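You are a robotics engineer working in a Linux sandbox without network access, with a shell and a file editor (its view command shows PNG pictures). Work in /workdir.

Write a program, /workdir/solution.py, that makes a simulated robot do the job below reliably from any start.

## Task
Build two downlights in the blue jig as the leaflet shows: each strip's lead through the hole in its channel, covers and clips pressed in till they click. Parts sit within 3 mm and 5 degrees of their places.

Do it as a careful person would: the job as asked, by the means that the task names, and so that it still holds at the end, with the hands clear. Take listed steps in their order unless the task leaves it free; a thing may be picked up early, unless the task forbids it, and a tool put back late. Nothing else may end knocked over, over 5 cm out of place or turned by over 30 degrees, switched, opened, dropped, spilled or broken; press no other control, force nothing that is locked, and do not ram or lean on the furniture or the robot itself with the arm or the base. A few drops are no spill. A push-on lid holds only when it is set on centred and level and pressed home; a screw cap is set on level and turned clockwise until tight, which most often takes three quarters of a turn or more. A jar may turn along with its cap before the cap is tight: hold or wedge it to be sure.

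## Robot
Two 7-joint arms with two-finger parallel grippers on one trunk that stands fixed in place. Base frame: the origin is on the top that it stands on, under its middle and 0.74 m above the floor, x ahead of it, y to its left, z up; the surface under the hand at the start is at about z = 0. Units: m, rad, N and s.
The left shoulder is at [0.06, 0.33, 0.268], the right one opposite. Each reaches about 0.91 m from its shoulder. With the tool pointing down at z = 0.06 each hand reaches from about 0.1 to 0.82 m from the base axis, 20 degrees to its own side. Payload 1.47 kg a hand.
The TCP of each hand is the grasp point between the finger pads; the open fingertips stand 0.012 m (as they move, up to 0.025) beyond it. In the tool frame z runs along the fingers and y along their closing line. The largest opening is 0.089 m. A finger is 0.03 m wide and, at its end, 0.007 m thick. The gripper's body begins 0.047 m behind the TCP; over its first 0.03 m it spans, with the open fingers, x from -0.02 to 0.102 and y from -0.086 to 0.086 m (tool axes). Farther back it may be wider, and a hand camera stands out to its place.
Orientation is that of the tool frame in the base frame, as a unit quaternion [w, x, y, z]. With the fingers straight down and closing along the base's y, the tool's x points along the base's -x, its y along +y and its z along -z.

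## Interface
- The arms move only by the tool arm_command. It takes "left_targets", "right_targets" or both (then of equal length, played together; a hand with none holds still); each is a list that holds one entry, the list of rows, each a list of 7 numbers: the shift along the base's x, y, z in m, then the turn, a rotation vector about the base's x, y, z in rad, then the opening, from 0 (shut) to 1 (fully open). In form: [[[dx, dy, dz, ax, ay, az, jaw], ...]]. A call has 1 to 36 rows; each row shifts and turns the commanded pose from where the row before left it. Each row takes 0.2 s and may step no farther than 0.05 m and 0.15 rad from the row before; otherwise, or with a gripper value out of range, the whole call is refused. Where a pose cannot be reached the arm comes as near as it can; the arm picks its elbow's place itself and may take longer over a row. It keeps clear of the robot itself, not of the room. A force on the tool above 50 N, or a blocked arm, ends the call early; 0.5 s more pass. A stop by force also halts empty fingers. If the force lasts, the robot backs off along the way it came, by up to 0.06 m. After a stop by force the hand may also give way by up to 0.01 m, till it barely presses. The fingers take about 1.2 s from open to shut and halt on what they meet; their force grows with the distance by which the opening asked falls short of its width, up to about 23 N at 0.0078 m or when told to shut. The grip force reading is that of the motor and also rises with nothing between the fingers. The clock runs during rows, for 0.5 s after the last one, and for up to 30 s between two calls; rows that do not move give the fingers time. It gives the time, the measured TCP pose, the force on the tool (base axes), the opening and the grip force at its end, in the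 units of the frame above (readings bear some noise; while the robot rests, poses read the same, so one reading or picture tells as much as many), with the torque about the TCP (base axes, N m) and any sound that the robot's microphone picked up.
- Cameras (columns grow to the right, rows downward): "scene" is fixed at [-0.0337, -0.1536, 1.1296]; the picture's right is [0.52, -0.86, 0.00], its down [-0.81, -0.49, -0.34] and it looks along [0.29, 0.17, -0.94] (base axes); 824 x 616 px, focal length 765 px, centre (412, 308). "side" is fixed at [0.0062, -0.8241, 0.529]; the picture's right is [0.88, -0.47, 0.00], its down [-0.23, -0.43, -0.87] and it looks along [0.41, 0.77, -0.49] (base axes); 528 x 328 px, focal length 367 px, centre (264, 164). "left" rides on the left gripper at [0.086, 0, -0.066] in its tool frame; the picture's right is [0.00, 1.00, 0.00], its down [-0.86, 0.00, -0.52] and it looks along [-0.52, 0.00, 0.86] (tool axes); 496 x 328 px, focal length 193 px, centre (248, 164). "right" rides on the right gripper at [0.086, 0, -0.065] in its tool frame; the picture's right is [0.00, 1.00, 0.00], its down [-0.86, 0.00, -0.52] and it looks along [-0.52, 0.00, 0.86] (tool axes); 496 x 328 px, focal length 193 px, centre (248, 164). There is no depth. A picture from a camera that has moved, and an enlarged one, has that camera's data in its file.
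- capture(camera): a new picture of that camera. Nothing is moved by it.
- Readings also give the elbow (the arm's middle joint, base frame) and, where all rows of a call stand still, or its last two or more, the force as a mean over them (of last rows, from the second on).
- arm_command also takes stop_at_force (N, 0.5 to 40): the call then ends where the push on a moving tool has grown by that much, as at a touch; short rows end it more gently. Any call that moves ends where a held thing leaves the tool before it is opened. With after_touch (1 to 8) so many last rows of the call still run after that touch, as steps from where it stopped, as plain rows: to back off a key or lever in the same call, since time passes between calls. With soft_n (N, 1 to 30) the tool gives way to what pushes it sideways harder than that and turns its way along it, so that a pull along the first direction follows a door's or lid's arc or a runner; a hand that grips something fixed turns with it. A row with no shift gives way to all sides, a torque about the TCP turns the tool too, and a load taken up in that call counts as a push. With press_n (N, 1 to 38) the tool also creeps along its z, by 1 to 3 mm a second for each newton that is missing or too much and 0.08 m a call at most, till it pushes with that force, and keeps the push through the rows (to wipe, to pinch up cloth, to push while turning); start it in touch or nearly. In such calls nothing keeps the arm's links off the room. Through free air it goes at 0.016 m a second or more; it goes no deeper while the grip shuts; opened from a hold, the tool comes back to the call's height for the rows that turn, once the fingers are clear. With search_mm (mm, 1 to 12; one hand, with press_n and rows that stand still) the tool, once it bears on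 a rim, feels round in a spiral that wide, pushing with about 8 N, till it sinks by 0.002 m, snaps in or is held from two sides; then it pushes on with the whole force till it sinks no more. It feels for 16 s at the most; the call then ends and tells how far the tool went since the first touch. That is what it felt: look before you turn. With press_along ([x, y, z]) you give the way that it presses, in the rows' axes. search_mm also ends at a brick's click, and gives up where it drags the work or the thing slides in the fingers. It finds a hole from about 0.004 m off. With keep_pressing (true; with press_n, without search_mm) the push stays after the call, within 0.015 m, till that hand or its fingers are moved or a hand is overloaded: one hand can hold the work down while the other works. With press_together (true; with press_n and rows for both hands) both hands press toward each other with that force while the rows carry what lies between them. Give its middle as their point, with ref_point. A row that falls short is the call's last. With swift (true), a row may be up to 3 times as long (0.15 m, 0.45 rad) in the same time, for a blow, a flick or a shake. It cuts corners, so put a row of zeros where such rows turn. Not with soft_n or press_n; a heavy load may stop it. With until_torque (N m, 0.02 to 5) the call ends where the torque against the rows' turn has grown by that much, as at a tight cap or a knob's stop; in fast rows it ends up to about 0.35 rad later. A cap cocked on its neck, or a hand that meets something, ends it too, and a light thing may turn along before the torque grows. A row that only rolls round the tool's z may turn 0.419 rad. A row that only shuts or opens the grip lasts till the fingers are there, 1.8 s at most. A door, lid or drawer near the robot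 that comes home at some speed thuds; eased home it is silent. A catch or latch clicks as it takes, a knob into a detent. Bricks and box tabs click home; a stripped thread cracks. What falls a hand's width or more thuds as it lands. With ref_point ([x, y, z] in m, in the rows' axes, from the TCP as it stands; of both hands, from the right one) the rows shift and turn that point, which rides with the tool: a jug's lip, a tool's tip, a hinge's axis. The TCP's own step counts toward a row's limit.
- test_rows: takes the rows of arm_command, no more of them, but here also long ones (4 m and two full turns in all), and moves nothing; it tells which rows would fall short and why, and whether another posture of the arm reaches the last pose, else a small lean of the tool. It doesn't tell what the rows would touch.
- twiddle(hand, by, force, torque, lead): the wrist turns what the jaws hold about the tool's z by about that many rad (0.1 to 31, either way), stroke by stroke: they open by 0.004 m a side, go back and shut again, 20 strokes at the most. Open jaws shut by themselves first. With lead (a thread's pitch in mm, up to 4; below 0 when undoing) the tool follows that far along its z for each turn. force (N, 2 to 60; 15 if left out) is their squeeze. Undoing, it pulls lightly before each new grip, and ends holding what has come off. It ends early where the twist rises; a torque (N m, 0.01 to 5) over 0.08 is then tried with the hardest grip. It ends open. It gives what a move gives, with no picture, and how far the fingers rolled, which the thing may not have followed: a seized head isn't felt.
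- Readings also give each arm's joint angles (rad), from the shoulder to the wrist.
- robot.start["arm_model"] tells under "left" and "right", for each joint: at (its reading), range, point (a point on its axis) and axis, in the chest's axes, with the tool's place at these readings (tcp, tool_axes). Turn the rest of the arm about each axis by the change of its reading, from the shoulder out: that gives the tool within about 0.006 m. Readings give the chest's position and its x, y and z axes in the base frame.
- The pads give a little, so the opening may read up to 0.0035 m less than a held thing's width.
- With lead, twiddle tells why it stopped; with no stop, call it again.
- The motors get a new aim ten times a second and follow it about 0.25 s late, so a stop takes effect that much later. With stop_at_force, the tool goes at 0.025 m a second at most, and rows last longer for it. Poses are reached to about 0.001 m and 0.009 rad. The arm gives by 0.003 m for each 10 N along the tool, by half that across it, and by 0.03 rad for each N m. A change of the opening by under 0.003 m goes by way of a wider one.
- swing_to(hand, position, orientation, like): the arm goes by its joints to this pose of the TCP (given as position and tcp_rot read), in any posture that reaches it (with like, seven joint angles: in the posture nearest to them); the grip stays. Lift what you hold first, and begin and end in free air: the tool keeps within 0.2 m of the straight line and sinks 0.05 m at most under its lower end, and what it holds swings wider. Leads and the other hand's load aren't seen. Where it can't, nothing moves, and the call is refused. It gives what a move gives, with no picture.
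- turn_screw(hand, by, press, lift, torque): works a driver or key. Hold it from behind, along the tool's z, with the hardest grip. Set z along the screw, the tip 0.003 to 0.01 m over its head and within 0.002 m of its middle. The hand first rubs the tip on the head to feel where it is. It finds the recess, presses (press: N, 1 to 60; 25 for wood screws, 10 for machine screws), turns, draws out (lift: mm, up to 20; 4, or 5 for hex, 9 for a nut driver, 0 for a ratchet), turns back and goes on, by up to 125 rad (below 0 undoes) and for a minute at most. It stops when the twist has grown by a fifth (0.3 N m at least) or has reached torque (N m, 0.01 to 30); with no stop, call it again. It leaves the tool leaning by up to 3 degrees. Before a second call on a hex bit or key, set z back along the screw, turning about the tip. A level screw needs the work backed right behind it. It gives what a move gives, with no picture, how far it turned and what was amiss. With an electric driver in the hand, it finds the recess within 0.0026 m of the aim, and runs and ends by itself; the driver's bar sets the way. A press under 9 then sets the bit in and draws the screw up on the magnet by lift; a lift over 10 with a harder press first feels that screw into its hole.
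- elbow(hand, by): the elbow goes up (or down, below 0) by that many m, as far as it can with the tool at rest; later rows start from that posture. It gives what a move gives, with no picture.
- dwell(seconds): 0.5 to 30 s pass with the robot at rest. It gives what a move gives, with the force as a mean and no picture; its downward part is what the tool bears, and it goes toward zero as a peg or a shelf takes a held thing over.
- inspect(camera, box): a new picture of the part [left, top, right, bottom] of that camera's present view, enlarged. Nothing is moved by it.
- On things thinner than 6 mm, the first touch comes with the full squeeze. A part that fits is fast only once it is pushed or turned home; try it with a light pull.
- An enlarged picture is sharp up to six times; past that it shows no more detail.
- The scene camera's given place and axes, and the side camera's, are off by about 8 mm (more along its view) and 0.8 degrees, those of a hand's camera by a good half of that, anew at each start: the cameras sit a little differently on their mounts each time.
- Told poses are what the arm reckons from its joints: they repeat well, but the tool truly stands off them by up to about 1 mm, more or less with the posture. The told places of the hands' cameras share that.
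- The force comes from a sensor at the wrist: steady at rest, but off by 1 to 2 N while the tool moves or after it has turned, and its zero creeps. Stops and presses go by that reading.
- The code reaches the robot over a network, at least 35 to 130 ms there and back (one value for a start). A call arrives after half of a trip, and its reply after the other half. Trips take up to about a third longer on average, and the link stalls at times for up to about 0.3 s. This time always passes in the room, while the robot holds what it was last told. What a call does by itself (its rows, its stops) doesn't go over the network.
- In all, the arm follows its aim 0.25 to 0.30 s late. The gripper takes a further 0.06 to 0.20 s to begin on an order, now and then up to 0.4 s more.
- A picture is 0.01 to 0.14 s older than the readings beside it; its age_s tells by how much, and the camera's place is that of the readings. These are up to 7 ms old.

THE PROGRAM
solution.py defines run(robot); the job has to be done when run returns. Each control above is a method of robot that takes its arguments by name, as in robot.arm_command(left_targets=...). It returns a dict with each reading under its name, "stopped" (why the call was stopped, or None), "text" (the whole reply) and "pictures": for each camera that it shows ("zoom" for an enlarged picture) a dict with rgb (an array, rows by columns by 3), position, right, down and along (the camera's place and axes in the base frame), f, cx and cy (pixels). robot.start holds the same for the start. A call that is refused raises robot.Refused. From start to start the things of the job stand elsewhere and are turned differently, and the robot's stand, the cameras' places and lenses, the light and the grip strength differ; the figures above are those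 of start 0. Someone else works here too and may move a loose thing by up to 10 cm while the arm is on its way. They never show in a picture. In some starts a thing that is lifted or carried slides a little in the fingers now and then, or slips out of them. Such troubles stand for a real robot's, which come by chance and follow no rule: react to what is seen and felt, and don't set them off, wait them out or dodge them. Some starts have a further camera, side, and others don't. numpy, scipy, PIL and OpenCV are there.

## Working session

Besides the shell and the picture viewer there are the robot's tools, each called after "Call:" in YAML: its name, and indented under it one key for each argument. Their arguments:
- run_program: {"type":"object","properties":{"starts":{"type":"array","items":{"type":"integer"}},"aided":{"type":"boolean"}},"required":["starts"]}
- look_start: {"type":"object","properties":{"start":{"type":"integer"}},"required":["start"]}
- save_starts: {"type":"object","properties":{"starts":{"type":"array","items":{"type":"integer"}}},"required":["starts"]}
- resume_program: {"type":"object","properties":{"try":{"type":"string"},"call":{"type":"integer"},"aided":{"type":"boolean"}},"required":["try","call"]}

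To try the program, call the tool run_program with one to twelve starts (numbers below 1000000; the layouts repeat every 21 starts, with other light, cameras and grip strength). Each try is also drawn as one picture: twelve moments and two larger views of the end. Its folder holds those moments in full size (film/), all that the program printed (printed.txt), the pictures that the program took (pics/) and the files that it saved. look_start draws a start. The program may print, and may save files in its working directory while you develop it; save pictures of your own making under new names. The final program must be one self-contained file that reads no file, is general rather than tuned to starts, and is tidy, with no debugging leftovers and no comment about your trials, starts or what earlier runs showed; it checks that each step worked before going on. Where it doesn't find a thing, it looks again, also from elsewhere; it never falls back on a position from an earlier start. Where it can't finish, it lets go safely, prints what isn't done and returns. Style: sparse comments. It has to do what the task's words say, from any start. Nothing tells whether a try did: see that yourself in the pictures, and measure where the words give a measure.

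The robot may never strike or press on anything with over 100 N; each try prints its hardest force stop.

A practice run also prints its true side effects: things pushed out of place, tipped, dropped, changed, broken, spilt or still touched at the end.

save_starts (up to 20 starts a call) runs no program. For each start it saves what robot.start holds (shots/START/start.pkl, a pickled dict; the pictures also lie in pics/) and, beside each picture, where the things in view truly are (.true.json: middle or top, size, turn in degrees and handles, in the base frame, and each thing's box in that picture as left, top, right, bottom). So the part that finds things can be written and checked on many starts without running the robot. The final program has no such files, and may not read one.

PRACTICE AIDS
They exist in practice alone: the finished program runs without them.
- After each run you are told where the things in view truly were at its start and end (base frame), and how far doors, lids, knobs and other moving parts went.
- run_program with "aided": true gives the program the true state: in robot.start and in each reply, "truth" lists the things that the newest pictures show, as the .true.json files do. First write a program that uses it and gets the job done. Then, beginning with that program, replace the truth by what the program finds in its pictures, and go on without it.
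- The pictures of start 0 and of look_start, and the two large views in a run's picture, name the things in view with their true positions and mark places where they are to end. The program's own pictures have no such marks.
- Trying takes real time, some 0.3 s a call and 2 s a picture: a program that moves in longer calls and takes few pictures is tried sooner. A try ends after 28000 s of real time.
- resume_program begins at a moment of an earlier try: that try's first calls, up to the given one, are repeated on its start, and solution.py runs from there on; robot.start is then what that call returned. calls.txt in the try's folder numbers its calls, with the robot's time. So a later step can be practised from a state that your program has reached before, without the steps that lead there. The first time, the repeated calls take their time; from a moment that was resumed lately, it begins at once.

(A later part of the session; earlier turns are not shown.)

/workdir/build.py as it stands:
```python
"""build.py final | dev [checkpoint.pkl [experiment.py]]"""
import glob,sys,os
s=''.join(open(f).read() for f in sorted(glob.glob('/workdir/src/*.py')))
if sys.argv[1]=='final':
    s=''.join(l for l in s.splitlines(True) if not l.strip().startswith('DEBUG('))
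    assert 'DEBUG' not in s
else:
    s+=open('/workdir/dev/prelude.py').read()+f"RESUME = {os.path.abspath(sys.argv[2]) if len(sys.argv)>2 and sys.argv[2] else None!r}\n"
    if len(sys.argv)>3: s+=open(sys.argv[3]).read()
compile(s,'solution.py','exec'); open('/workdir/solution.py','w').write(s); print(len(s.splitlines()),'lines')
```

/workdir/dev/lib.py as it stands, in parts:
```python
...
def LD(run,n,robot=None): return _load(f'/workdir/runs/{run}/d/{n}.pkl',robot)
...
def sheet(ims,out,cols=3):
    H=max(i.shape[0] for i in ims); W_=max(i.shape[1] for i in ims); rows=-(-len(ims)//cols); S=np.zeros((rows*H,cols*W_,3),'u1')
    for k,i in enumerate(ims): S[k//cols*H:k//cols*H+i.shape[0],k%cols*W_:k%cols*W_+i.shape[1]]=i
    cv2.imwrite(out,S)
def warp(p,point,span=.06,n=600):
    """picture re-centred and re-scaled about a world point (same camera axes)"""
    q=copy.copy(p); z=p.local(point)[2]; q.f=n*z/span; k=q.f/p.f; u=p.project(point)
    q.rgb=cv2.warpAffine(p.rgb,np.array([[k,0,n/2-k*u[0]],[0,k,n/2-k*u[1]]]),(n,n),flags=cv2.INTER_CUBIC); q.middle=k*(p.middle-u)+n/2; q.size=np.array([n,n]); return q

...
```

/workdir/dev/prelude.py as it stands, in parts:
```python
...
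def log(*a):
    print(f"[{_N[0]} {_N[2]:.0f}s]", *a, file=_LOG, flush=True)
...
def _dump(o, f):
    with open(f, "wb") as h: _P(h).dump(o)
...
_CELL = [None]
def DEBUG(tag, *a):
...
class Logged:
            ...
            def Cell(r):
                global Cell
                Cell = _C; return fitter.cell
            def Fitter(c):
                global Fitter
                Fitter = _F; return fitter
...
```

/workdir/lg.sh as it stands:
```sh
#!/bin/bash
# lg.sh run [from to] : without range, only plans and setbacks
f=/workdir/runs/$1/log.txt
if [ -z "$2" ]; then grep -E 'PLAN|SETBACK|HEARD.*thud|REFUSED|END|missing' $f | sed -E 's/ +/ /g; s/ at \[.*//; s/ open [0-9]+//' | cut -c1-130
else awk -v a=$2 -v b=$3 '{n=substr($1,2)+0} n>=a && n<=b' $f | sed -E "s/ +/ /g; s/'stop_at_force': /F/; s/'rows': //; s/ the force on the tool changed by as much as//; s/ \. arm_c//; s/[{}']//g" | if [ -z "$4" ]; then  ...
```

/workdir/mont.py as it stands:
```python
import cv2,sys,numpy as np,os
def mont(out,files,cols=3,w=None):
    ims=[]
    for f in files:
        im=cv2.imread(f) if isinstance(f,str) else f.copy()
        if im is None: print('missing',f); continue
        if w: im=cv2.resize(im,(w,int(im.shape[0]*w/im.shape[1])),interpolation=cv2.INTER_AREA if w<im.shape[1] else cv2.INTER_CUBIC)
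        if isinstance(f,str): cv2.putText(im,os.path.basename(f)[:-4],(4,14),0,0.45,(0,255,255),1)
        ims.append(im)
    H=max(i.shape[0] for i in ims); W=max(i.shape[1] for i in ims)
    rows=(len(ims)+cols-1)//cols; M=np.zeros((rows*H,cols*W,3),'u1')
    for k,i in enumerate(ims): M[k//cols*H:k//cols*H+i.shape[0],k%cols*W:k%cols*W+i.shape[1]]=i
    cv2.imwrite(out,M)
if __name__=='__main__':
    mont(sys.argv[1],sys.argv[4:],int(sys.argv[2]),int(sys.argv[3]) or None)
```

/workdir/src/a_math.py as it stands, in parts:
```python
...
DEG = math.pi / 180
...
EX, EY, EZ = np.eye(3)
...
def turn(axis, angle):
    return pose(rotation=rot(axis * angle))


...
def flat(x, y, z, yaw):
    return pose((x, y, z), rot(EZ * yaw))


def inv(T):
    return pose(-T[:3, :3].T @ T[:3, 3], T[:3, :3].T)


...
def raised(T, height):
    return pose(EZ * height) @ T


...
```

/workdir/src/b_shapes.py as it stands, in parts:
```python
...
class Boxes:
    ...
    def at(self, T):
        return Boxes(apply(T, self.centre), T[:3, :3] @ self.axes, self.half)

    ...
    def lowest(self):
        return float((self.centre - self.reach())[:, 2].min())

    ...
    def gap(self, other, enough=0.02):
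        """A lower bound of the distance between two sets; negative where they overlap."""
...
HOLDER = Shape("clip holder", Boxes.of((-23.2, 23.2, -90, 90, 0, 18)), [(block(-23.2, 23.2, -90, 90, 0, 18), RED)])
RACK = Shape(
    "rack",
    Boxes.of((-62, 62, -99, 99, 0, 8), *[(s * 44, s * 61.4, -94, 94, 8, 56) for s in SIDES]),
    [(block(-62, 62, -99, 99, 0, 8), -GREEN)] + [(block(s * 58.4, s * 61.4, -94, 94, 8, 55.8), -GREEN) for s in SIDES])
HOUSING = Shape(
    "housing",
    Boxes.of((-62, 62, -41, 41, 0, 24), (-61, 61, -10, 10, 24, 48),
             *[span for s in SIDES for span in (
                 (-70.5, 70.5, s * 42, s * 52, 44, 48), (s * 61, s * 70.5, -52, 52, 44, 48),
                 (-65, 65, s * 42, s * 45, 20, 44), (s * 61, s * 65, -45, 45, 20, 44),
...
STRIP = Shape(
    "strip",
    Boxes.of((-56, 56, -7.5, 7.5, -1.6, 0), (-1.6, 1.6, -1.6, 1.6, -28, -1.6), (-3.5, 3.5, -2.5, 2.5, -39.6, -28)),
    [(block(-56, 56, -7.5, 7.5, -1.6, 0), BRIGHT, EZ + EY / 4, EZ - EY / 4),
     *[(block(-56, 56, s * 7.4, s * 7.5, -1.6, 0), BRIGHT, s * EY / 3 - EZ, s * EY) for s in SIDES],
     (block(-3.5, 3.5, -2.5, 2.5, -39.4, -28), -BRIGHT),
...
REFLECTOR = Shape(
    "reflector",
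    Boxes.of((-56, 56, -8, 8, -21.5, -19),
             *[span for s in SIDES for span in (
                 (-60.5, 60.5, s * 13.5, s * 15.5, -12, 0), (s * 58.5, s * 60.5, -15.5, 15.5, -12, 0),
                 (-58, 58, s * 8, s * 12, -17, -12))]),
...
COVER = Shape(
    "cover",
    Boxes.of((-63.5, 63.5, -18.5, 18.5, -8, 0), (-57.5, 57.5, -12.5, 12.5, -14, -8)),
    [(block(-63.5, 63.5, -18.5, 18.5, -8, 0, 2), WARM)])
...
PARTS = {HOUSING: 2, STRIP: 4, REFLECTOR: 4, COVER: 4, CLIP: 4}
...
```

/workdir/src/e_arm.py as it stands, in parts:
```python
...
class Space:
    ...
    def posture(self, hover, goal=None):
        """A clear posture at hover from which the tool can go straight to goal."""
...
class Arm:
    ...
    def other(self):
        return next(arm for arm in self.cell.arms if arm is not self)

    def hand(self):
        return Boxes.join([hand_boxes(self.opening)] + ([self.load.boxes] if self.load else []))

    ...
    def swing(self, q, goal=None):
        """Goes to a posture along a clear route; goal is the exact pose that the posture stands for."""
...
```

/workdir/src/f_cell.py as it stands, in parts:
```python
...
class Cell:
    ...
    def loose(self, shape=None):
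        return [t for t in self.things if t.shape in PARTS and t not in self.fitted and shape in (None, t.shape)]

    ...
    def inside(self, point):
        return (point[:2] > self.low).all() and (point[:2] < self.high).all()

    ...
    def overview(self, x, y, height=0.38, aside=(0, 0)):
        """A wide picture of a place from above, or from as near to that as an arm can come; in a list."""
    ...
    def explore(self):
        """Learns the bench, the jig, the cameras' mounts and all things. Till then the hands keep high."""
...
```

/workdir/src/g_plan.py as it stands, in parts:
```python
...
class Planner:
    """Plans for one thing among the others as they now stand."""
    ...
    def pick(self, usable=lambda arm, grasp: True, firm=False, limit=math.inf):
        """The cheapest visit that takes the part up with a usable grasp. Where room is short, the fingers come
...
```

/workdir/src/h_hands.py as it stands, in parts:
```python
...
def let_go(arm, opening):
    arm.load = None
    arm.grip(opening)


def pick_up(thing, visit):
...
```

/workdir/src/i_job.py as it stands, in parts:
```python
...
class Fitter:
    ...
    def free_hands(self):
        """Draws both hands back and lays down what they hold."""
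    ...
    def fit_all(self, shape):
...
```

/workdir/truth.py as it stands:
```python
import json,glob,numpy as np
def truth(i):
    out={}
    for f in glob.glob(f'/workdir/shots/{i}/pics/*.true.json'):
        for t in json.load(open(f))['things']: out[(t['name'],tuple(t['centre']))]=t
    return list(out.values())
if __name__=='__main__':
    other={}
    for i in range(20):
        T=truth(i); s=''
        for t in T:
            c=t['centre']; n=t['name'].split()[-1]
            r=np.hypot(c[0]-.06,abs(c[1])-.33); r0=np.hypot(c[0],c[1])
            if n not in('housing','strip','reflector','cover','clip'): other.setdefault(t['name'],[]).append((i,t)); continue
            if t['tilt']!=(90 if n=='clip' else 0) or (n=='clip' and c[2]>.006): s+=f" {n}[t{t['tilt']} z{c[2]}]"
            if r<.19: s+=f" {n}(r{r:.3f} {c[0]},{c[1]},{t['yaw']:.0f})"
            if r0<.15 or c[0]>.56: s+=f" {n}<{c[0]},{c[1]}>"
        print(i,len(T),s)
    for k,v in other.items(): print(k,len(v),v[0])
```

```bash
cd /workdir && F='s/ F \[[^]]*\]//; s/ n [0-9]+//'; grep -n "slipped" runs/013_start{34,51,42,29}/log.txt | cut -c1-80; ./lg.sh 013_start34 236 260 | sed -E "$F" | cut -c1-120 | grep -B9 -A1 slipped; ./lg.sh 013_start34 354 370 | sed -E "$F" | cut -c1-130 | head -14;  ./lg.sh 013_start51 444 490 | sed -E "$F" | cut -c1-120 | grep -B14 slipped
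```

```text
runs/013_start34/log.txt:138:[201 224s] SETBACK the strip slipped out of its gri
runs/013_start51/log.txt:173:[241 294s] SETBACK the strip slipped out of its gri
runs/013_start42/log.txt:439:[627 805s] SETBACK the reflector slipped out of its
runs/013_start42/log.txt:511:[848 999s] SETBACK the reflector slipped out of its
runs/013_start29/log.txt:144:[286 290s] SETBACK the housing slipped out of its g
[355 361s] load #42 strip bel 0.90 sup 0.88 tool d=[ 0. -0. 0.] r=[-0. -0. 0.] 
[356 361s] base #43 housing bel 1.00 sup 0.99 d=[-0.5 -0. 0. ] r=[ 0. 0. -0.] [329.8 104.9 30. ] yaw -179.7 tilt 0.1
[357 365s] l F8, 13 [ -0.3 0. -53.4] jaw 0.0 [331.2 79.5 120.4] w 15.0
[358 365s] load #44 strip bel 0.94 sup 0.91 tool d=[-0.1 -0.1 -0.1] r=[ 0. -0. -0.] 
[359 365s] base #45 housing bel 1.00 sup 1.00 d=[0.3 0.3 0. ] r=[ 0. -0. 0.] [330.1 105.3 30. ] yaw -179.7 tilt 0.1
[360 366s] l F8, 1 [ 0. -0.6 0.7] jaw 0.0 [331.7 78.2 120.4] w 15.0 
[361 368s] l F3.5, 9 [ -0.5 0.7 -16.4] jaw 0.0 [330.3 79.5 105.4] w 15.0 
[361 368s] touch [-0.9 0.6 1.4] False
[362 369s] l 1 [0. 0. 0.] jaw 29.0 [330.3 79.5 105.4] w 28.9 
[363 371s] l F8, 4 [ 0.9 -0.6 18.6] jaw 29.0 [331.6 78.7 123.9] w 28.9 
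[364 372s] l 5 [-0.3 0.1 50.4] jaw 29.0 [331.5 78.9 173.9] w 28.9
[365 372s] placed #46 strip bel 0.86 sup 0.92 d=[ 0.6 -0.3 0. ] r=[-0. 0. 0.2] [330.9 78.9 55.5] yaw 0.5 tilt 0.1
[366 375s] . swing l [120.6 183.9 277. ] w 28.9
[368 378s] l 1 [0. 0. 0.] jaw 88.9 [120.6 183.8 276.9] w 88.7 
```

```bash
cd /workdir && sed -i 's/ | cut -c1-170; fi/ | sed -E "s, n [0-9]+ , ,; s,F \\[ ?-?0\\.[0-9]? +-?0\\.[0-9]? +-?0\\.[0-9]? ?\\] ,," | cut -c1-150; fi/; s/|REFUSED|END/|END/' lg.sh; ./lg.sh 013_start34 197 201; ./lg.sh 013_start34 300 342 | grep -E "PLAN|touch|placed"; ./lg.sh 013_start51 237 241;  ./lg.sh 013_start42 624 627; ./lg.sh 013_start29 130 290 | grep -E "PLAN|SETB|placed|touch|update"; cat > /tmp/t.py <<'E'
exec(open('dev/lib.py').read())
import re
ims=[]
for run,call,pt in (('013_start34',201,(.33,.21,.06)),('013_start51',241,(.28,.12,.06)),('013_start42',627,(.28,.12,.06)),('013_start29',130,(.321,.392,.02))):
    n=[n for c,n in re.findall(r'\[(\d+) \S+ update #(\d+)',open(f'runs/{run}/log.txt').read()) if int(c)>call][0]; print(n)
    for p in LD(run,n)['pictures'][:3]: ims.append(warp(p,np.array(pt),.3,400).rgb[...,::-1])
sheet(ims,'v/s.png',3)
E
python3 /tmp/t.py
```

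```text
[197 218s] l 1 [0. 0. 0.] jaw 0.0 [489.9 431.5 73.3] w 15.0 
[198 220s] l F10, 4 [ 0.4 0.3 19.5] jaw 0.0 [490.3 431.5 92.6] w 15.0 
[199 222s] l 7 [-0.6 1.7 81.1] jaw 0.0 [489.4 433.4 173.6] w 15.0
[200 222s] load #28 strip bel 0.83 sup 0.90 tool d=[ 0. -0.1 0. ] r=[ 0. 0. -0.1] 
[201 224s] . swing l [335.2 263.8 176.2] w 0.0 STOP ft hand the held thing left the tool; the commanded
[201 224s] SETBACK the strip slipped out of its grip
[316 303s] PLAN strip [422.4 617.1 39.6] yaw 85.3 tilt 0.0 left cost 0.1 width 15 open 29 tooltilt 0 at [ 0. 0. 19.1]
[338 338s] touch [ 0.2 -0.2 -0.5] False
[342 342s] placed #38 strip bel 0.98 sup 0.99 d=[-0.9 0. -0. ] r=[-0. -0. -0.1] [329.3 130.9 55.6] yaw 0.3 tilt 0.1
[342 342s] PLAN strip [382.5 492.5 39.6] yaw 100.6 tilt 0.0 left cost 0.1 width 15 open 29 tooltilt 0 at [ 0. 0. 19.1]
[237 290s] . swing l [280.2 158.6 173.2] w 14.7
[239 291s] load #35 strip bel 0.91 sup 0.89 tool d=[-0.1 -0.1 -0.1] r=[ 0. -0.1 0. ] 
[240 291s] base #36 housing bel 0.99 sup 0.99 d=[-0.1 -0.1 0. ] r=[ 0. -0. -0.] [279.8 184.5 30.1] yaw 179.8 tilt 0.1
[241 294s] l F8, 13 [ -0.1 -0.2 -52.9] jaw 0.0 [280.5 158.8 131.4] w 0.0 STOP row 11 the held thing left the tool; the commanded
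[241 294s] SETBACK the strip slipped out of its grip
[624 801s] r F10, 4 [-0.4 0.4 19.8] jaw 0.0 [ 183.1 -137.6 60.1] w 30.5 
[625 803s] r 7 [ 0.8 -1.8 95.1] jaw 0.0 [ 183.5 -139.7 155. ] w 30.5
[626 803s] load #102 reflector bel 0.91 sup 0.88 tool d=[0.1 0.2 0.3] r=[-0. 0.2 0. ] 
[627 805s] . swing r [276.7 67.5 168.3] w 0.0 STOP ght han the held thing left the tool; the commanded
[627 805s] SETBACK the reflector slipped out of its grip
[143 146s] touch [-0.1 -0.3 0.6] False
[147 151s] placed #7 strip bel 0.21 sup 0.21 d=[-0.6 0.2 6.5] r=[ 0.6 -7.9 1.6] [339.4 392.2 46.1] yaw 1.6 tilt 8.0
[147 151s] SETBACK the strip is not seen where it was set down
[169 170s] update #8 3 pictures
[249 227s] update #9 10 pictures
[249 227s] PLAN housing [275.6 243.3 -0. ] yaw 0.1 tilt 0.0 right cost 0.1 width 20 open 34 tooltilt 0 at [ 0. 0. 62.1]
[270 264s] touch [-0.2 -0.1 0.5] False
[274 269s] placed #17 housing bel 1.00 sup 1.00 d=[0.1 0.1 0. ] r=[ 0. 0. -0.3] [329.9 -44.9 30. ] yaw -0.1 tilt 0.0
[274 269s] PLAN housing [200. 420. -0.] yaw 98.0 tilt 0.0 left cost 1.7 width 20 open 34 tooltilt 25 at [-3.9 0. 66.5]
[286 290s] SETBACK the housing slipped out of its grip
29
37
103
8
```

View /workdir/v/s.png

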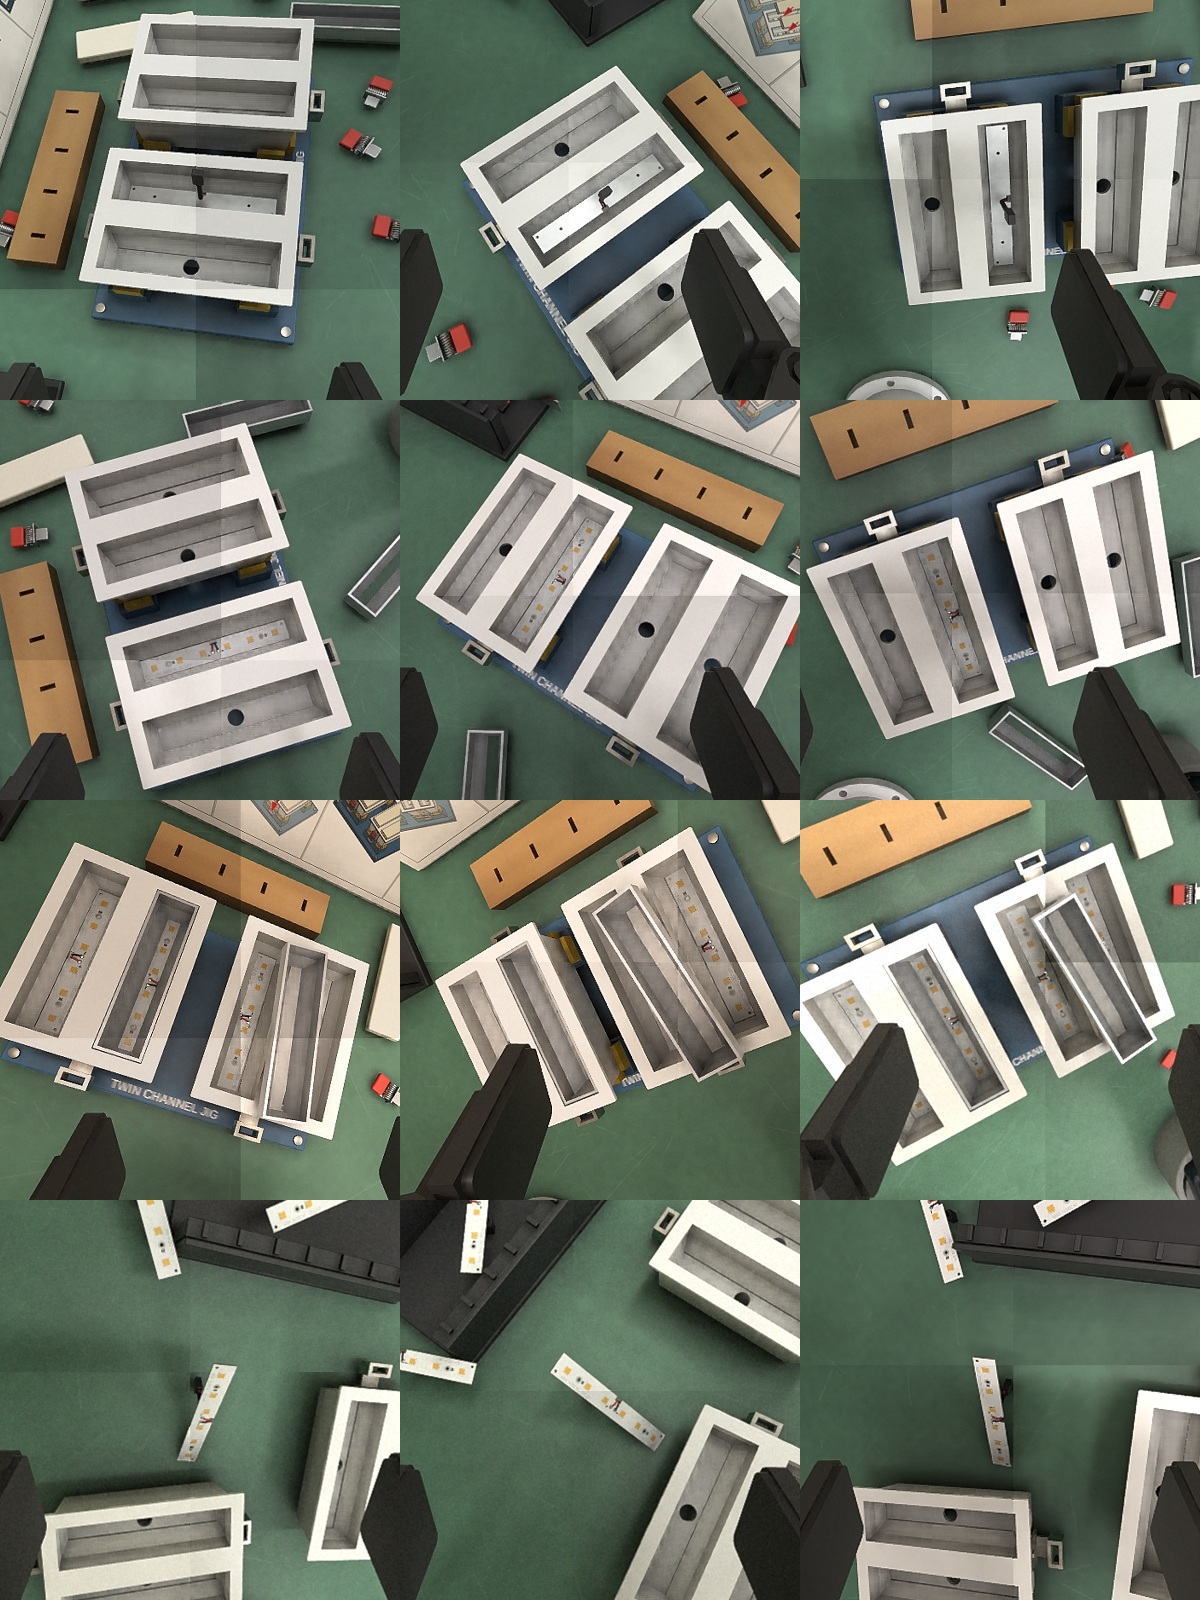

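```bash
cd /workdir && cat truth.py | head -20 && cat > dev/x_drop.py <<'E'
def EXPERIMENT(fitter):
    pass
def _drops(robot):
    fitter = Fitter(Cell(robot)); cell = _CELL[0] = fitter.cell
    rng = np.random.default_rng(int(abs(robot.start["left_position"][0]) * 1e6))
    cell.explore(); DEBUG("explored", cell)
    shapes = [STRIP, REFLECTOR, COVER] * 4
    if rng.random() < 0.3: shapes = [HOUSING, HOUSING] + shapes[:9]
    else: fitter.fit_all(HOUSING)
    k = 0
    for i, shape in enumerate(shapes):
        try:
            fitter.free_hands()
            picks = [(v.cost, j, t, v) for j, t in enumerate(cell.loose(shape)) for v in [Planner(cell, t).pick(firm=True)] if v]
            if not picks: continue
            _, _, thing, visit = min(picks)
            pick_up(thing, visit); arm = visit.arm
            for _ in range(60):
                if i % 2 == 0 or shape is HOUSING: p = cell.jig.position + rng.uniform(-1, 1, 3) * [0.09, 0.14, 0]
                else: p = rng.choice([t.position for t in cell.things[2:] if t.shape in PARTS or t.shape in (RACK, HOLDER)]) + rng.uniform(-1, 1, 3) * [0.08, 0.08, 0]
                roll = rng.choice([0, 0, 45, 70, 88, 100]) * rng.choice([-1, 1]) * (shape is not HOUSING)
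                T = flat(p[0], p[1], 0, rng.uniform(0, 6.28)) @ turn(EX, roll * DEG) @ inv(arm.load.T)
                T = raised(T, 0.135 - arm.hand().at(T).lowest())
                space = arm.space(arm.hand(), arm.other.q)
                q = space.posture(T) if arm.hand().at(T).gap(space.solid) > 0.035 and cell.inside(p - 0.15) else None
                if q is not None: break
            arm.swing(q, T)
            p = (arm.pose @ arm.load.T)[:3, 3]
            let_go(arm, 0.08)
        except Setback as e:
            log("setback", e)
            if not cell.to_check: continue
            p = cell.to_check[-1]
        start = rng.random() * math.pi; pictures, truth = [], []
        for a in start + np.arange(3) * 120 * DEG:
            pictures += cell.overview(*p[:2], 0.3, (0.09 * math.cos(a), 0.09 * math.sin(a)))
        arm = max(cell.arms, key=lambda arm: np.abs(arm.q - arm.rest).max())
        truth = robot.inspect(camera=arm.name, box=[124, 82, 372, 246]).get("truth")
        k += 1
        _dump(dict(things=cell.things, low=cell.low, high=cell.high, pictures=pictures, point=p, shape=shape, truth=truth), f"d/drop{k}.pkl")
_run = _drops
E
python3 build.py dev "" dev/x_drop.py; df -h /workdir | tail -1; du -sh runs
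```

```text
import json,glob,numpy as np
def truth(i):
    out={}
    for f in glob.glob(f'/workdir/shots/{i}/pics/*.true.json'):
        for t in json.load(open(f))['things']: out[(t['name'],tuple(t['centre']))]=t
    return list(out.values())
if __name__=='__main__':
    other={}
    for i in range(20):
        T=truth(i); s=''
        for t in T:
            c=t['centre']; n=t['name'].split()[-1]
            r=np.hypot(c[0]-.06,abs(c[1])-.33); r0=np.hypot(c[0],c[1])
            if n not in('housing','strip','reflector','cover','clip'): other.setdefault(t['name'],[]).append((i,t)); continue
            if t['tilt']!=(90 if n=='clip' else 0) or (n=='clip' and c[2]>.006): s+=f" {n}[t{t['tilt']} z{c[2]}]"
            if r<.19: s+=f" {n}(r{r:.3f} {c[0]},{c[1]},{t['yaw']:.0f})"
            if r0<.15 or c[0]>.56: s+=f" {n}<{c[0]},{c[1]}>"
        print(i,len(T),s)
    for k,v in other.items(): print(k,len(v),v[0])
2194 lines
/dev/vda        252G  8.1G   74G  10% /
6.5G	runs
```

Call:
run_program:
  starts: [43,55,46,48,57]
  aided: true

```text
start 43: the program ran to its end; ended at 250 s after 224 calls; force stops 0; side effects: dl strip0 is still touched; picture: runs/014_start43/film.png
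truly, at the start (base frame, m): downlight housing middle [0.306, 0.366, 0.024], turned 174.0 degrees; wired led strip middle [0.486, 0.586, 0.02], turned 36.0 degrees; channel reflector middle [0.136, 0.005, 0.011], turned 33.0 degrees; wired led strip middle [0.49, 0.468, 0.034], turned -3.0 degrees; channel reflector middle [0.151, -0.22, 0.011], turned 80.0 degrees; downlight housing middle [0.223, 0.602, 0.024], turned -13.0 degrees; wired led strip middle [0.488, 0.42, 0.034], turned -3.0 degrees; channel reflector middle [0.256, -0.088, 0.011], turned -115.0 degrees; wired led strip middle [0.485, 0.372, 0.034], turned -3.0 degrees; channel reflector middle [0.252, -0.239, 0.011], turned -88.0 degrees; channel cover middle [0.454, -0.026, 0.007], turned -1.0 degrees; spring clip middle [0.518, 0.227, 0.005], turned 157.0 degrees; channel cover middle [0.423, -0.156, 0.007], turned 171.0 degrees; spring clip middle [0.489, 0.306, 0.005], turned -74.0 degrees; channel cover middle [0.414, -0.357, 0.007], turned 161.0 degrees; spring clip middle [0.198, 0.106, 0.005], turned -78.0 degrees
truly, at the end (base frame, m): downlight housing middle [0.33, 0.235, 0.054], turned -180.0 degrees; wired led strip middle [0.486, 0.586, 0.135], turned 36.0 degrees; channel reflector middle [0.136, 0.005, 0.011], turned 33.0 degrees; wired led strip middle [0.49, 0.468, 0.034], turned -3.0 degrees; channel reflector middle [0.151, -0.22, 0.011], turned 80.0 degrees; downlight housing middle [0.33, 0.105, 0.054], turned 0.0 degrees; wired led strip middle [0.488, 0.42, 0.034], turned -3.0 degrees; channel reflector middle [0.256, -0.088, 0.011], turned -115.0 degrees; wired led strip middle [0.485, 0.372, 0.034], turned -3.0 degrees; channel reflector middle [0.252, -0.239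, 0.011], turned -88.0 degrees; channel cover middle [0.454, -0.026, 0.007], turned -1.0 degrees; spring clip middle [0.518, 0.227, 0.005], turned 157.0 degrees; channel cover middle [0.423, -0.156, 0.007], turned 171.0 degrees; spring clip middle [0.489, 0.306, 0.005], turned -74.0 degrees; channel cover middle [0.414, -0.357, 0.007], turned 161.0 degrees; spring clip middle [0.198, 0.106, 0.005], turned -78.0 degrees
Trying again: the clip is not seen where it was set down.
         ~~^~~~~~~~~
TypeError: unsupported operand type(s) for -: 'NoneType' and 'float'

start 55: the program ran to its end; ended at 197 s after 185 calls; force stops 0; side effects: dl strip1 is still touched; picture: runs/014_start55/film.png
truly, at the start (base frame, m): downlight housing middle [0.249, 0.348, 0.024], turned -2.0 degrees; wired led strip middle [0.423, 0.617, 0.02], turned 85.0 degrees; channel reflector middle [0.215, -0.025, 0.011], turned -1.0 degrees; wired led strip middle [0.528, 0.586, 0.02], turned 23.0 degrees; channel reflector middle [0.1, -0.171, 0.011], turned 112.0 degrees; downlight housing middle [0.181, 0.536, 0.024], turned -58.0 degrees; wired led strip middle [0.49, 0.431, 0.034], turned 0.0 degrees; channel reflector middle [0.215, -0.343, 0.011], turned 114.0 degrees; wired led strip middle [0.383, 0.492, 0.02], turned 101.0 degrees; channel reflector middle [0.31, -0.13, 0.011], turned 100.0 degrees; channel cover middle [0.432, -0.001, 0.007], turned 16.0 degrees; spring clip middle [0.168, 0.191, 0.005], turned 171.0 degrees; channel cover middle [0.453, -0.085, 0.007], turned 14.0 degrees; spring clip middle [0.185, 0.049, 0.005], turned 69.0 degrees; channel cover middle [0.426, -0.176, 0.007], turned -16.0 degrees; spring clip middle [0.198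, 0.108, 0.005], turned 151.0 degrees
truly, at the end (base frame, m): downlight housing middle [0.33, 0.104, 0.054], turned 0.0 degrees; wired led strip middle [0.423, 0.617, 0.02], turned 85.0 degrees; channel reflector middle [0.215, -0.025, 0.011], turned -1.0 degrees; wired led strip middle [0.528, 0.588, 0.135], turned 24.0 degrees; channel reflector middle [0.1, -0.171, 0.011], turned 112.0 degrees; downlight housing middle [0.33, 0.236, 0.054], turned 180.0 degrees; wired led strip middle [0.49, 0.431, 0.034], turned 0.0 degrees; channel reflector middle [0.215, -0.343, 0.011], turned 114.0 degrees; wired led strip middle [0.383, 0.492, 0.02], turned 101.0 degrees; channel reflector middle [0.31, -0.13, 0.011], turned 100.0 degrees; channel cover middle [0.432, -0.001, 0.007], turned 16.0 degrees; spring clip middle [0.168, 0.191, 0.005], turned 171.0 degrees; channel cover middle [0.453, -0.085, 0.007], turned 14.0 degrees; spring clip middle [0.185, 0.049, 0.005], turned 69.0 degrees; channel cover middle [0.426, -0.176, 0.007], turned -16.0 degrees; spring clip middle [0.198, 0.108, 0.005], turned 151.0 degrees
         ~~^~~~~~~~~
TypeError: unsupported operand type(s) for -: 'NoneType' and 'float'

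start 46: the program ran to its end; ended at 125 s after 131 calls; force stops 0; side effects: dl housing0 is still touched; picture: runs/014_start46/film.png
truly, at the start (base frame, m): downlight housing middle [0.305, 0.395, 0.024], turned 1.0 degrees; wired led strip middle [0.437, 0.609, 0.02], turned -61.0 degrees; channel reflector middle [0.134, 0.167, 0.011], turned 78.0 degrees; wired led strip middle [0.4, 0.31, 0.02], turned -168.0 degrees; channel reflector middle [0.197, -0.097, 0.011], turned 1.0 degrees; downlight housing middle [0.208, 0.559, 0.024], turned -81.0 degrees; wired led strip middle [0.49, 0.431, 0.034], turned 0.0 degrees; channel reflector middle [0.181, -0.253, 0.011], turned 81.0 degrees; wired led strip middle [0.305, 0.19, 0.03], turned 40.0 degrees; channel reflector middle [0.297, -0.249, 0.011], turned -58.0 degrees; channel cover middle [0.417, -0.001, 0.007], turned 30.0 degrees; spring clip middle [0.625, 0.47, 0.005], turned 138.0 degrees; channel cover middle [0.42, -0.093, 0.007], turned 1.0 degrees; spring clip middle [0.491, 0.065, 0.005], turned 173.0 degrees; channel cover middle [0.456, -0.161, 0.007], turned -1.0 degrees; spring clip middle [0.514, 0.163, 0.005], turned -76.0 degrees
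truly, at the end (base frame, m): downlight housing middle [0.305, 0.396, 0.14], turned 1.0 degrees; wired led strip middle [0.437, 0.609, 0.02], turned -61.0 degrees; channel reflector middle [0.134, 0.167, 0.011], turned 78.0 degrees; wired led strip middle [0.4, 0.31, 0.02], turned -168.0 degrees; channel reflector middle [0.197, -0.097, 0.011], turned 1.0 degrees; downlight housing middle [0.208, 0.559, 0.024], turned -81.0 degrees; wired led strip middle [0.49, 0.431, 0.034], turned 0.0 degrees; channel reflector middle [0.181, -0.253, 0.011], turned 81.0 degrees; wired led strip middle [0.305, 0.19, 0.03], turned 40.0 degrees; channel reflector middle [0.297, -0.249, 0.011], turned -58.0 degrees; channel cover middle [0.417, -0.001, 0.007], turned 30.0 degrees; spring clip middle [0.625, 0.47, 0.005], turned 138.0 degrees; channel cover middle [0.42, -0.093, 0.007], turned 1.0 degrees; spring clip middle [0.491, 0.065, 0.005], turned 173.0 degrees; channel cover middle [0.456, -0.161, 0.007], turned -1.0 degrees; spring clip middle [0.514, 0.163, 0.005], turned -76.0 degrees
         ~~^~~~~~~~~
TypeError: unsupported operand type(s) for -: 'NoneType' and 'float'

start 48: the program ran to its end; ended at 309 s after 240 calls; force stops 0; side effects: dl strip2 is still touched; picture: runs/014_start48/film.png
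truly, at the start (base frame, m): downlight housing middle [0.25, 0.267, 0.024], turned -26.0 degrees; wired led strip middle [0.549, 0.408, 0.02], turned 103.0 degrees; channel reflector middle [0.197, -0.106, 0.011], turned -2.0 degrees; wired led strip middle [0.454, 0.468, 0.02], turned -1.0 degrees; channel reflector middle [0.187, -0.221, 0.011], turned 2.0 degrees; downlight housing middle [0.275, 0.521, 0.024], turned -168.0 degrees; wired led strip middle [0.462, 0.335, 0.034], turned -3.0 degrees; channel reflector middle [0.222, -0.429, 0.011], turned -176.0 degrees; wired led strip middle [0.245, 0.06, 0.03], turned 55.0 degrees; channel reflector middle [0.247, -0.33, 0.011], turned -13.0 degrees; channel cover middle [0.391, -0.104, 0.007], turned 13.0 degrees; spring clip middle [0.408, -0.04, 0.005], turned 5.0 degrees; channel cover middle [0.354, -0.222, 0.007], turned -84.0 degrees; spring clip middle [0.469, 0.124, 0.01], turned 176.0 degrees; channel cover middle [0.508, -0.278, 0.007], turned -179.0 degrees; spring clip middle [0.369, -0.004, 0.013], turned 180.0 degrees
truly, at the end (base frame, m): downlight housing middle [0.281, 0.005, 0.054], turned 0.0 degrees; wired led strip middle [0.549, 0.408, 0.02], turned 103.0 degrees; channel reflector middle [0.197, -0.106, 0.011], turned -2.0 degrees; wired led strip middle [0.454, 0.468, 0.02], turned -1.0 degrees; channel reflector middle [0.187, -0.221, 0.011], turned 2.0 degrees; downlight housing middle [0.28, 0.135, 0.054], turned -180.0 degrees; wired led strip middle [0.463, 0.336, 0.135], turned -3.0 degrees; channel reflector middle [0.222, -0.429, 0.011], turned -176.0 degrees; wired led strip middle [0.46, -0.419, 0.02], turned 0.0 degrees; channel reflector middle [0.247, -0.33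, 0.011], turned -13.0 degrees; channel cover middle [0.391, -0.104, 0.007], turned 13.0 degrees; spring clip middle [0.408, -0.04, 0.005], turned 5.0 degrees; channel cover middle [0.354, -0.222, 0.007], turned -84.0 degrees; spring clip middle [0.469, 0.124, 0.01], turned 176.0 degrees; channel cover middle [0.508, -0.278, 0.007], turned -179.0 degrees; spring clip middle [0.441, -0.36, 0.005], turned 94.0 degrees
         ~~^~~~~~~~~
TypeError: unsupported operand type(s) for -: 'NoneType' and 'float'

start 57: the program ran to its end; ended at 374 s after 269 calls; force stops 0; side effects: dl strip3 is still touched; picture: runs/014_start57/film.png
truly, at the start (base frame, m): downlight housing middle [0.312, 0.392, 0.024], turned 14.0 degrees; wired led strip middle [0.482, 0.529, 0.02], turned -108.0 degrees; channel reflector middle [0.154, 0.057, 0.011], turned 140.0 degrees; wired led strip middle [0.508, 0.299, 0.02], turned 79.0 degrees; channel reflector middle [0.348, -0.409, 0.011], turned -154.0 degrees; downlight housing middle [0.244, 0.602, 0.024], turned 71.0 degrees; wired led strip middle [0.434, 0.15, 0.01], turned 59.0 degrees; channel reflector middle [0.107, -0.174, 0.011], turned 30.0 degrees; wired led strip middle [0.3, 0.187, 0.03], turned 20.0 degrees; channel reflector middle [0.213, -0.251, 0.011], turned 88.0 degrees; channel cover middle [0.441, -0.068, 0.007], turned -4.0 degrees; spring clip middle [0.391, -0.022, 0.009], turned 76.0 degrees; channel cover middle [0.406, -0.146, 0.007], turned 21.0 degrees; spring clip middle [0.166, 0.149, 0.005], turned -45.0 degrees; channel cover middle [0.552, -0.224, 0.007], turned 1.0 degrees; spring clip middle [0.241, -0.07, 0.005], turned -156.0 degrees
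truly, at the end (base frame, m): downlight housing middle [0.33, 0.185, 0.054], turned 0.0 degrees; wired led strip middle [0.482, 0.529, 0.02], turned -108.0 degrees; channel reflector middle [0.154, 0.057, 0.011], turned 140.0 degrees; wired led strip middle [0.508, 0.299, 0.02], turned 79.0 degrees; channel reflector middle [0.348, -0.409, 0.011], turned -154.0 degrees; downlight housing middle [0.33, 0.055, 0.054], turned 180.0 degrees; wired led strip middle [0.14, -0.047, 0.02], turned -135.0 degrees; channel reflector middle [0.107, -0.174, 0.011], turned 30.0 degrees; wired led strip middle [0.402, -0.268, 0.135], turned 0.0 degrees; channel reflector middle [0.213, -0.251, 0.011], turned 88.0 degrees; channel cover middle [0.441, -0.068, 0.007], turned -4.0 degrees; spring clip middle [0.321, -0.068, 0.005], turned -87.0 degrees; channel cover middle [0.406, -0.146, 0.007], turned 21.0 degrees; spring clip middle [0.166, 0.149, 0.005], turned -45.0 degrees; channel cover middle [0.552, -0.224, 0.007], turned 1.0 degrees; spring clip middle [0.241, -0.07, 0.005], turned -156.0 degrees
         ~~^~~~~~~~~
TypeError: unsupported operand type(s) for -: 'NoneType' and 'float'
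```

```bash
cd /workdir && sed -i 's/gap(space.solid) > 0.035 and cell.inside(p - 0.15)/gap(space.solid, 0.04) > 0.035 and cell.inside(p - 0.12)/; s/for _ in range(60):/for _ in range(300):/' dev/x_drop.py && python3 build.py dev "" dev/x_drop.py && rm -rf runs/014_start*/pics runs/014*/film runs/012*/pics runs/013*/pics
```

```text
2194 lines
```

Call:
run_program:
  starts: [43,55,46,48]
  aided: true

```text
start 43: the program ran to its end; ended at 783 s after 764 calls; force stops 0; side effects: none; picture: runs/015_start43/film.png
truly, at the start (base frame, m): downlight housing middle [0.306, 0.366, 0.024], turned 174.0 degrees; wired led strip middle [0.486, 0.586, 0.02], turned 36.0 degrees; channel reflector middle [0.136, 0.005, 0.011], turned 33.0 degrees; wired led strip middle [0.49, 0.468, 0.034], turned -3.0 degrees; channel reflector middle [0.151, -0.22, 0.011], turned 80.0 degrees; downlight housing middle [0.223, 0.602, 0.024], turned -13.0 degrees; wired led strip middle [0.488, 0.42, 0.034], turned -3.0 degrees; channel reflector middle [0.256, -0.088, 0.011], turned -115.0 degrees; wired led strip middle [0.485, 0.372, 0.034], turned -3.0 degrees; channel reflector middle [0.252, -0.239, 0.011], turned -88.0 degrees; channel cover middle [0.454, -0.026, 0.007], turned -1.0 degrees; spring clip middle [0.518, 0.227, 0.005], turned 157.0 degrees; channel cover middle [0.423, -0.156, 0.007], turned 171.0 degrees; spring clip middle [0.489, 0.306, 0.005], turned -74.0 degrees; channel cover middle [0.414, -0.357, 0.007], turned 161.0 degrees; spring clip middle [0.198, 0.106, 0.005], turned -78.0 degrees
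truly, at the end (base frame, m): downlight housing middle [0.33, 0.235, 0.054], turned 180.0 degrees; wired led strip middle [0.348, 0.34, 0.005], turned 59.0 degrees; channel reflector middle [0.121, -0.015, 0.011], turned 30.0 degrees; wired led strip middle [0.341, 0.243, 0.098], turned -51.0 degrees; channel reflector middle [0.534, 0.249, 0.017], turned -89.0 degrees; downlight housing middle [0.33, 0.105, 0.054], turned 0.0 degrees; wired led strip middle [0.389, 0.348, 0.005], turned 127.0 degrees; channel reflector middle [0.292, -0.101, 0.015], turned -160.0 degrees; wired led strip middle [0.083, 0.114, 0.005], turned -87.0 degrees; channel reflector middle [0.325, 0.13, 0.091], turned -136.0 degrees; channel cover middle [0.477, 0.149, 0.025], turned 6.0 degrees; spring clip middle [0.515, 0.231, 0.005], turned 178.0 degrees; channel cover middle [0.203, 0.047, 0.019], turned -56.0 degrees; spring clip middle [0.456, 0.321, 0.005], turned -131.0 degrees; channel cover middle [0.377, 0.128, 0.085], turned 44.0 degrees; spring clip middle [0.203, 0.107, 0.005], turned -79.0 degrees
Trying again: the clip is not seen where it was set down.

start 55: the program ran to its end; ended at 682 s after 693 calls; force stops 0; side effects: none; picture: runs/015_start55/film.png
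truly, at the start (base frame, m): downlight housing middle [0.249, 0.348, 0.024], turned -2.0 degrees; wired led strip middle [0.423, 0.617, 0.02], turned 85.0 degrees; channel reflector middle [0.215, -0.025, 0.011], turned -1.0 degrees; wired led strip middle [0.528, 0.586, 0.02], turned 23.0 degrees; channel reflector middle [0.1, -0.171, 0.011], turned 112.0 degrees; downlight housing middle [0.181, 0.536, 0.024], turned -58.0 degrees; wired led strip middle [0.49, 0.431, 0.034], turned 0.0 degrees; channel reflector middle [0.215, -0.343, 0.011], turned 114.0 degrees; wired led strip middle [0.383, 0.492, 0.02], turned 101.0 degrees; channel reflector middle [0.31, -0.13, 0.011], turned 100.0 degrees; channel cover middle [0.432, -0.001, 0.007], turned 16.0 degrees; spring clip middle [0.168, 0.191, 0.005], turned 171.0 degrees; channel cover middle [0.453, -0.085, 0.007], turned 14.0 degrees; spring clip middle [0.185, 0.049, 0.005], turned 69.0 degrees; channel cover middle [0.426, -0.176, 0.007], turned -16.0 degrees; spring clip middle [0.198, 0.108, 0.005], turned 151.0 degrees
truly, at the end (base frame, m): downlight housing middle [0.33, 0.104, 0.054], turned 0.0 degrees; wired led strip middle [0.466, 0.172, 0.024], turned -9.0 degrees; channel reflector middle [0.204, -0.037, 0.013], turned -2.0 degrees; wired led strip middle [0.42, 0.21, 0.018], turned -80.0 degrees; channel reflector middle [0.099, -0.172, 0.011], turned 112.0 degrees; downlight housing middle [0.33, 0.236, 0.054], turned 180.0 degrees; wired led strip middle [0.143, -0.139, 0.033], turned -150.0 degrees; channel reflector middle [0.215, -0.343, 0.011], turned 114.0 degrees; wired led strip middle [0.453, -0.222, 0.02], turned 114.0 degrees; channel reflector middle [0.357, -0.037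, 0.012], turned -63.0 degrees; channel cover middle [0.433, -0.001, 0.007], turned 17.0 degrees; spring clip middle [0.168, 0.191, 0.005], turned 171.0 degrees; channel cover middle [0.321, -0.013, 0.024], turned -134.0 degrees; spring clip middle [0.185, 0.049, 0.005], turned 69.0 degrees; channel cover middle [0.52, -0.156, 0.007], turned -15.0 degrees; spring clip middle [0.198, 0.108, 0.005], turned 151.0 degrees

start 46: the program ran to its end; ended at 602 s after 607 calls; force stops 0; side effects: none; picture: runs/015_start46/film.png
truly, at the start (base frame, m): downlight housing middle [0.305, 0.395, 0.024], turned 1.0 degrees; wired led strip middle [0.437, 0.609, 0.02], turned -61.0 degrees; channel reflector middle [0.134, 0.167, 0.011], turned 78.0 degrees; wired led strip middle [0.4, 0.31, 0.02], turned -168.0 degrees; channel reflector middle [0.197, -0.097, 0.011], turned 1.0 degrees; downlight housing middle [0.208, 0.559, 0.024], turned -81.0 degrees; wired led strip middle [0.49, 0.431, 0.034], turned 0.0 degrees; channel reflector middle [0.181, -0.253, 0.011], turned 81.0 degrees; wired led strip middle [0.305, 0.19, 0.03], turned 40.0 degrees; channel reflector middle [0.297, -0.249, 0.011], turned -58.0 degrees; channel cover middle [0.417, -0.001, 0.007], turned 30.0 degrees; spring clip middle [0.625, 0.47, 0.005], turned 138.0 degrees; channel cover middle [0.42, -0.093, 0.007], turned 1.0 degrees; spring clip middle [0.491, 0.065, 0.005], turned 173.0 degrees; channel cover middle [0.456, -0.161, 0.007], turned -1.0 degrees; spring clip middle [0.514, 0.163, 0.005], turned -76.0 degrees
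truly, at the end (base frame, m): downlight housing middle [0.197, 0.296, 0.044], turned 35.0 degrees; wired led strip middle [0.437, 0.609, 0.02], turned -61.0 degrees; channel reflector middle [0.481, 0.203, 0.033], turned 173.0 degrees; wired led strip middle [0.387, 0.307, 0.019], turned -169.0 degrees; channel reflector middle [0.333, 0.159, 0.027], turned -94.0 degrees; downlight housing middle [0.344, 0.026, 0.049], turned -100.0 degrees; wired led strip middle [0.319, 0.164, 0.015], turned -88.0 degrees; channel reflector middle [0.181, -0.253, 0.011], turned 81.0 degrees; wired led strip middle [0.341, 0.123, 0.015], turned 92.0 degrees; channel reflector middle [0.433, 0.249, 0.018], turned -93.0 degrees; channel cover middle [0.42, 0.0, 0.007], turned 42.0 degrees; spring clip middle [0.625, 0.47, 0.005], turned 138.0 degrees; channel cover middle [0.071, 0.014, 0.007], turned 75.0 degrees; spring clip middle [0.491, 0.065, 0.005], turned 173.0 degrees; channel cover middle [0.446, -0.214, 0.007], turned -88.0 degrees; spring clip middle [0.514, 0.163, 0.005], turned -76.0 degrees

start 48: the program ran to its end; ended at 892 s after 729 calls; force stops 0; side effects: none; picture: runs/015_start48/film.png
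truly, at the start (base frame, m): downlight housing middle [0.25, 0.267, 0.024], turned -26.0 degrees; wired led strip middle [0.549, 0.408, 0.02], turned 103.0 degrees; channel reflector middle [0.197, -0.106, 0.011], turned -2.0 degrees; wired led strip middle [0.454, 0.468, 0.02], turned -1.0 degrees; channel reflector middle [0.187, -0.221, 0.011], turned 2.0 degrees; downlight housing middle [0.275, 0.521, 0.024], turned -168.0 degrees; wired led strip middle [0.462, 0.335, 0.034], turned -3.0 degrees; channel reflector middle [0.222, -0.429, 0.011], turned -176.0 degrees; wired led strip middle [0.245, 0.06, 0.03], turned 55.0 degrees; channel reflector middle [0.247, -0.33, 0.011], turned -13.0 degrees; channel cover middle [0.391, -0.104, 0.007], turned 13.0 degrees; spring clip middle [0.408, -0.04, 0.005], turned 5.0 degrees; channel cover middle [0.354, -0.222, 0.007], turned -84.0 degrees; spring clip middle [0.469, 0.124, 0.01], turned 176.0 degrees; channel cover middle [0.508, -0.278, 0.007], turned -179.0 degrees; spring clip middle [0.369, -0.004, 0.013], turned 180.0 degrees
truly, at the end (base frame, m): downlight housing middle [0.28, 0.005, 0.054], turned 0.0 degrees; wired led strip middle [0.172, -0.179, 0.02], turned -131.0 degrees; channel reflector middle [0.153, 0.032, 0.011], turned -102.0 degrees; wired led strip middle [0.459, -0.146, 0.018], turned 120.0 degrees; channel reflector middle [0.185, -0.23, 0.011], turned 12.0 degrees; downlight housing middle [0.28, 0.136, 0.054], turned -180.0 degrees; wired led strip middle [0.24, -0.002, 0.098], turned -56.0 degrees; channel reflector middle [0.294, -0.171, 0.011], turned -68.0 degrees; wired led strip middle [0.459, -0.425, 0.005], turned 1.0 degrees; channel reflector middle [0.242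, -0.313, 0.011], turned 9.0 degrees; channel cover middle [0.255, -0.367, 0.007], turned 24.0 degrees; spring clip middle [0.408, -0.04, 0.005], turned 5.0 degrees; channel cover middle [0.354, -0.222, 0.007], turned -84.0 degrees; spring clip middle [0.469, 0.124, 0.01], turned 176.0 degrees; channel cover middle [0.283, 0.09, 0.085], turned 139.0 degrees; spring clip middle [0.34, 0.421, 0.005], turned 90.0 degrees
Trying again: the strip is not seen where it was set down.
```

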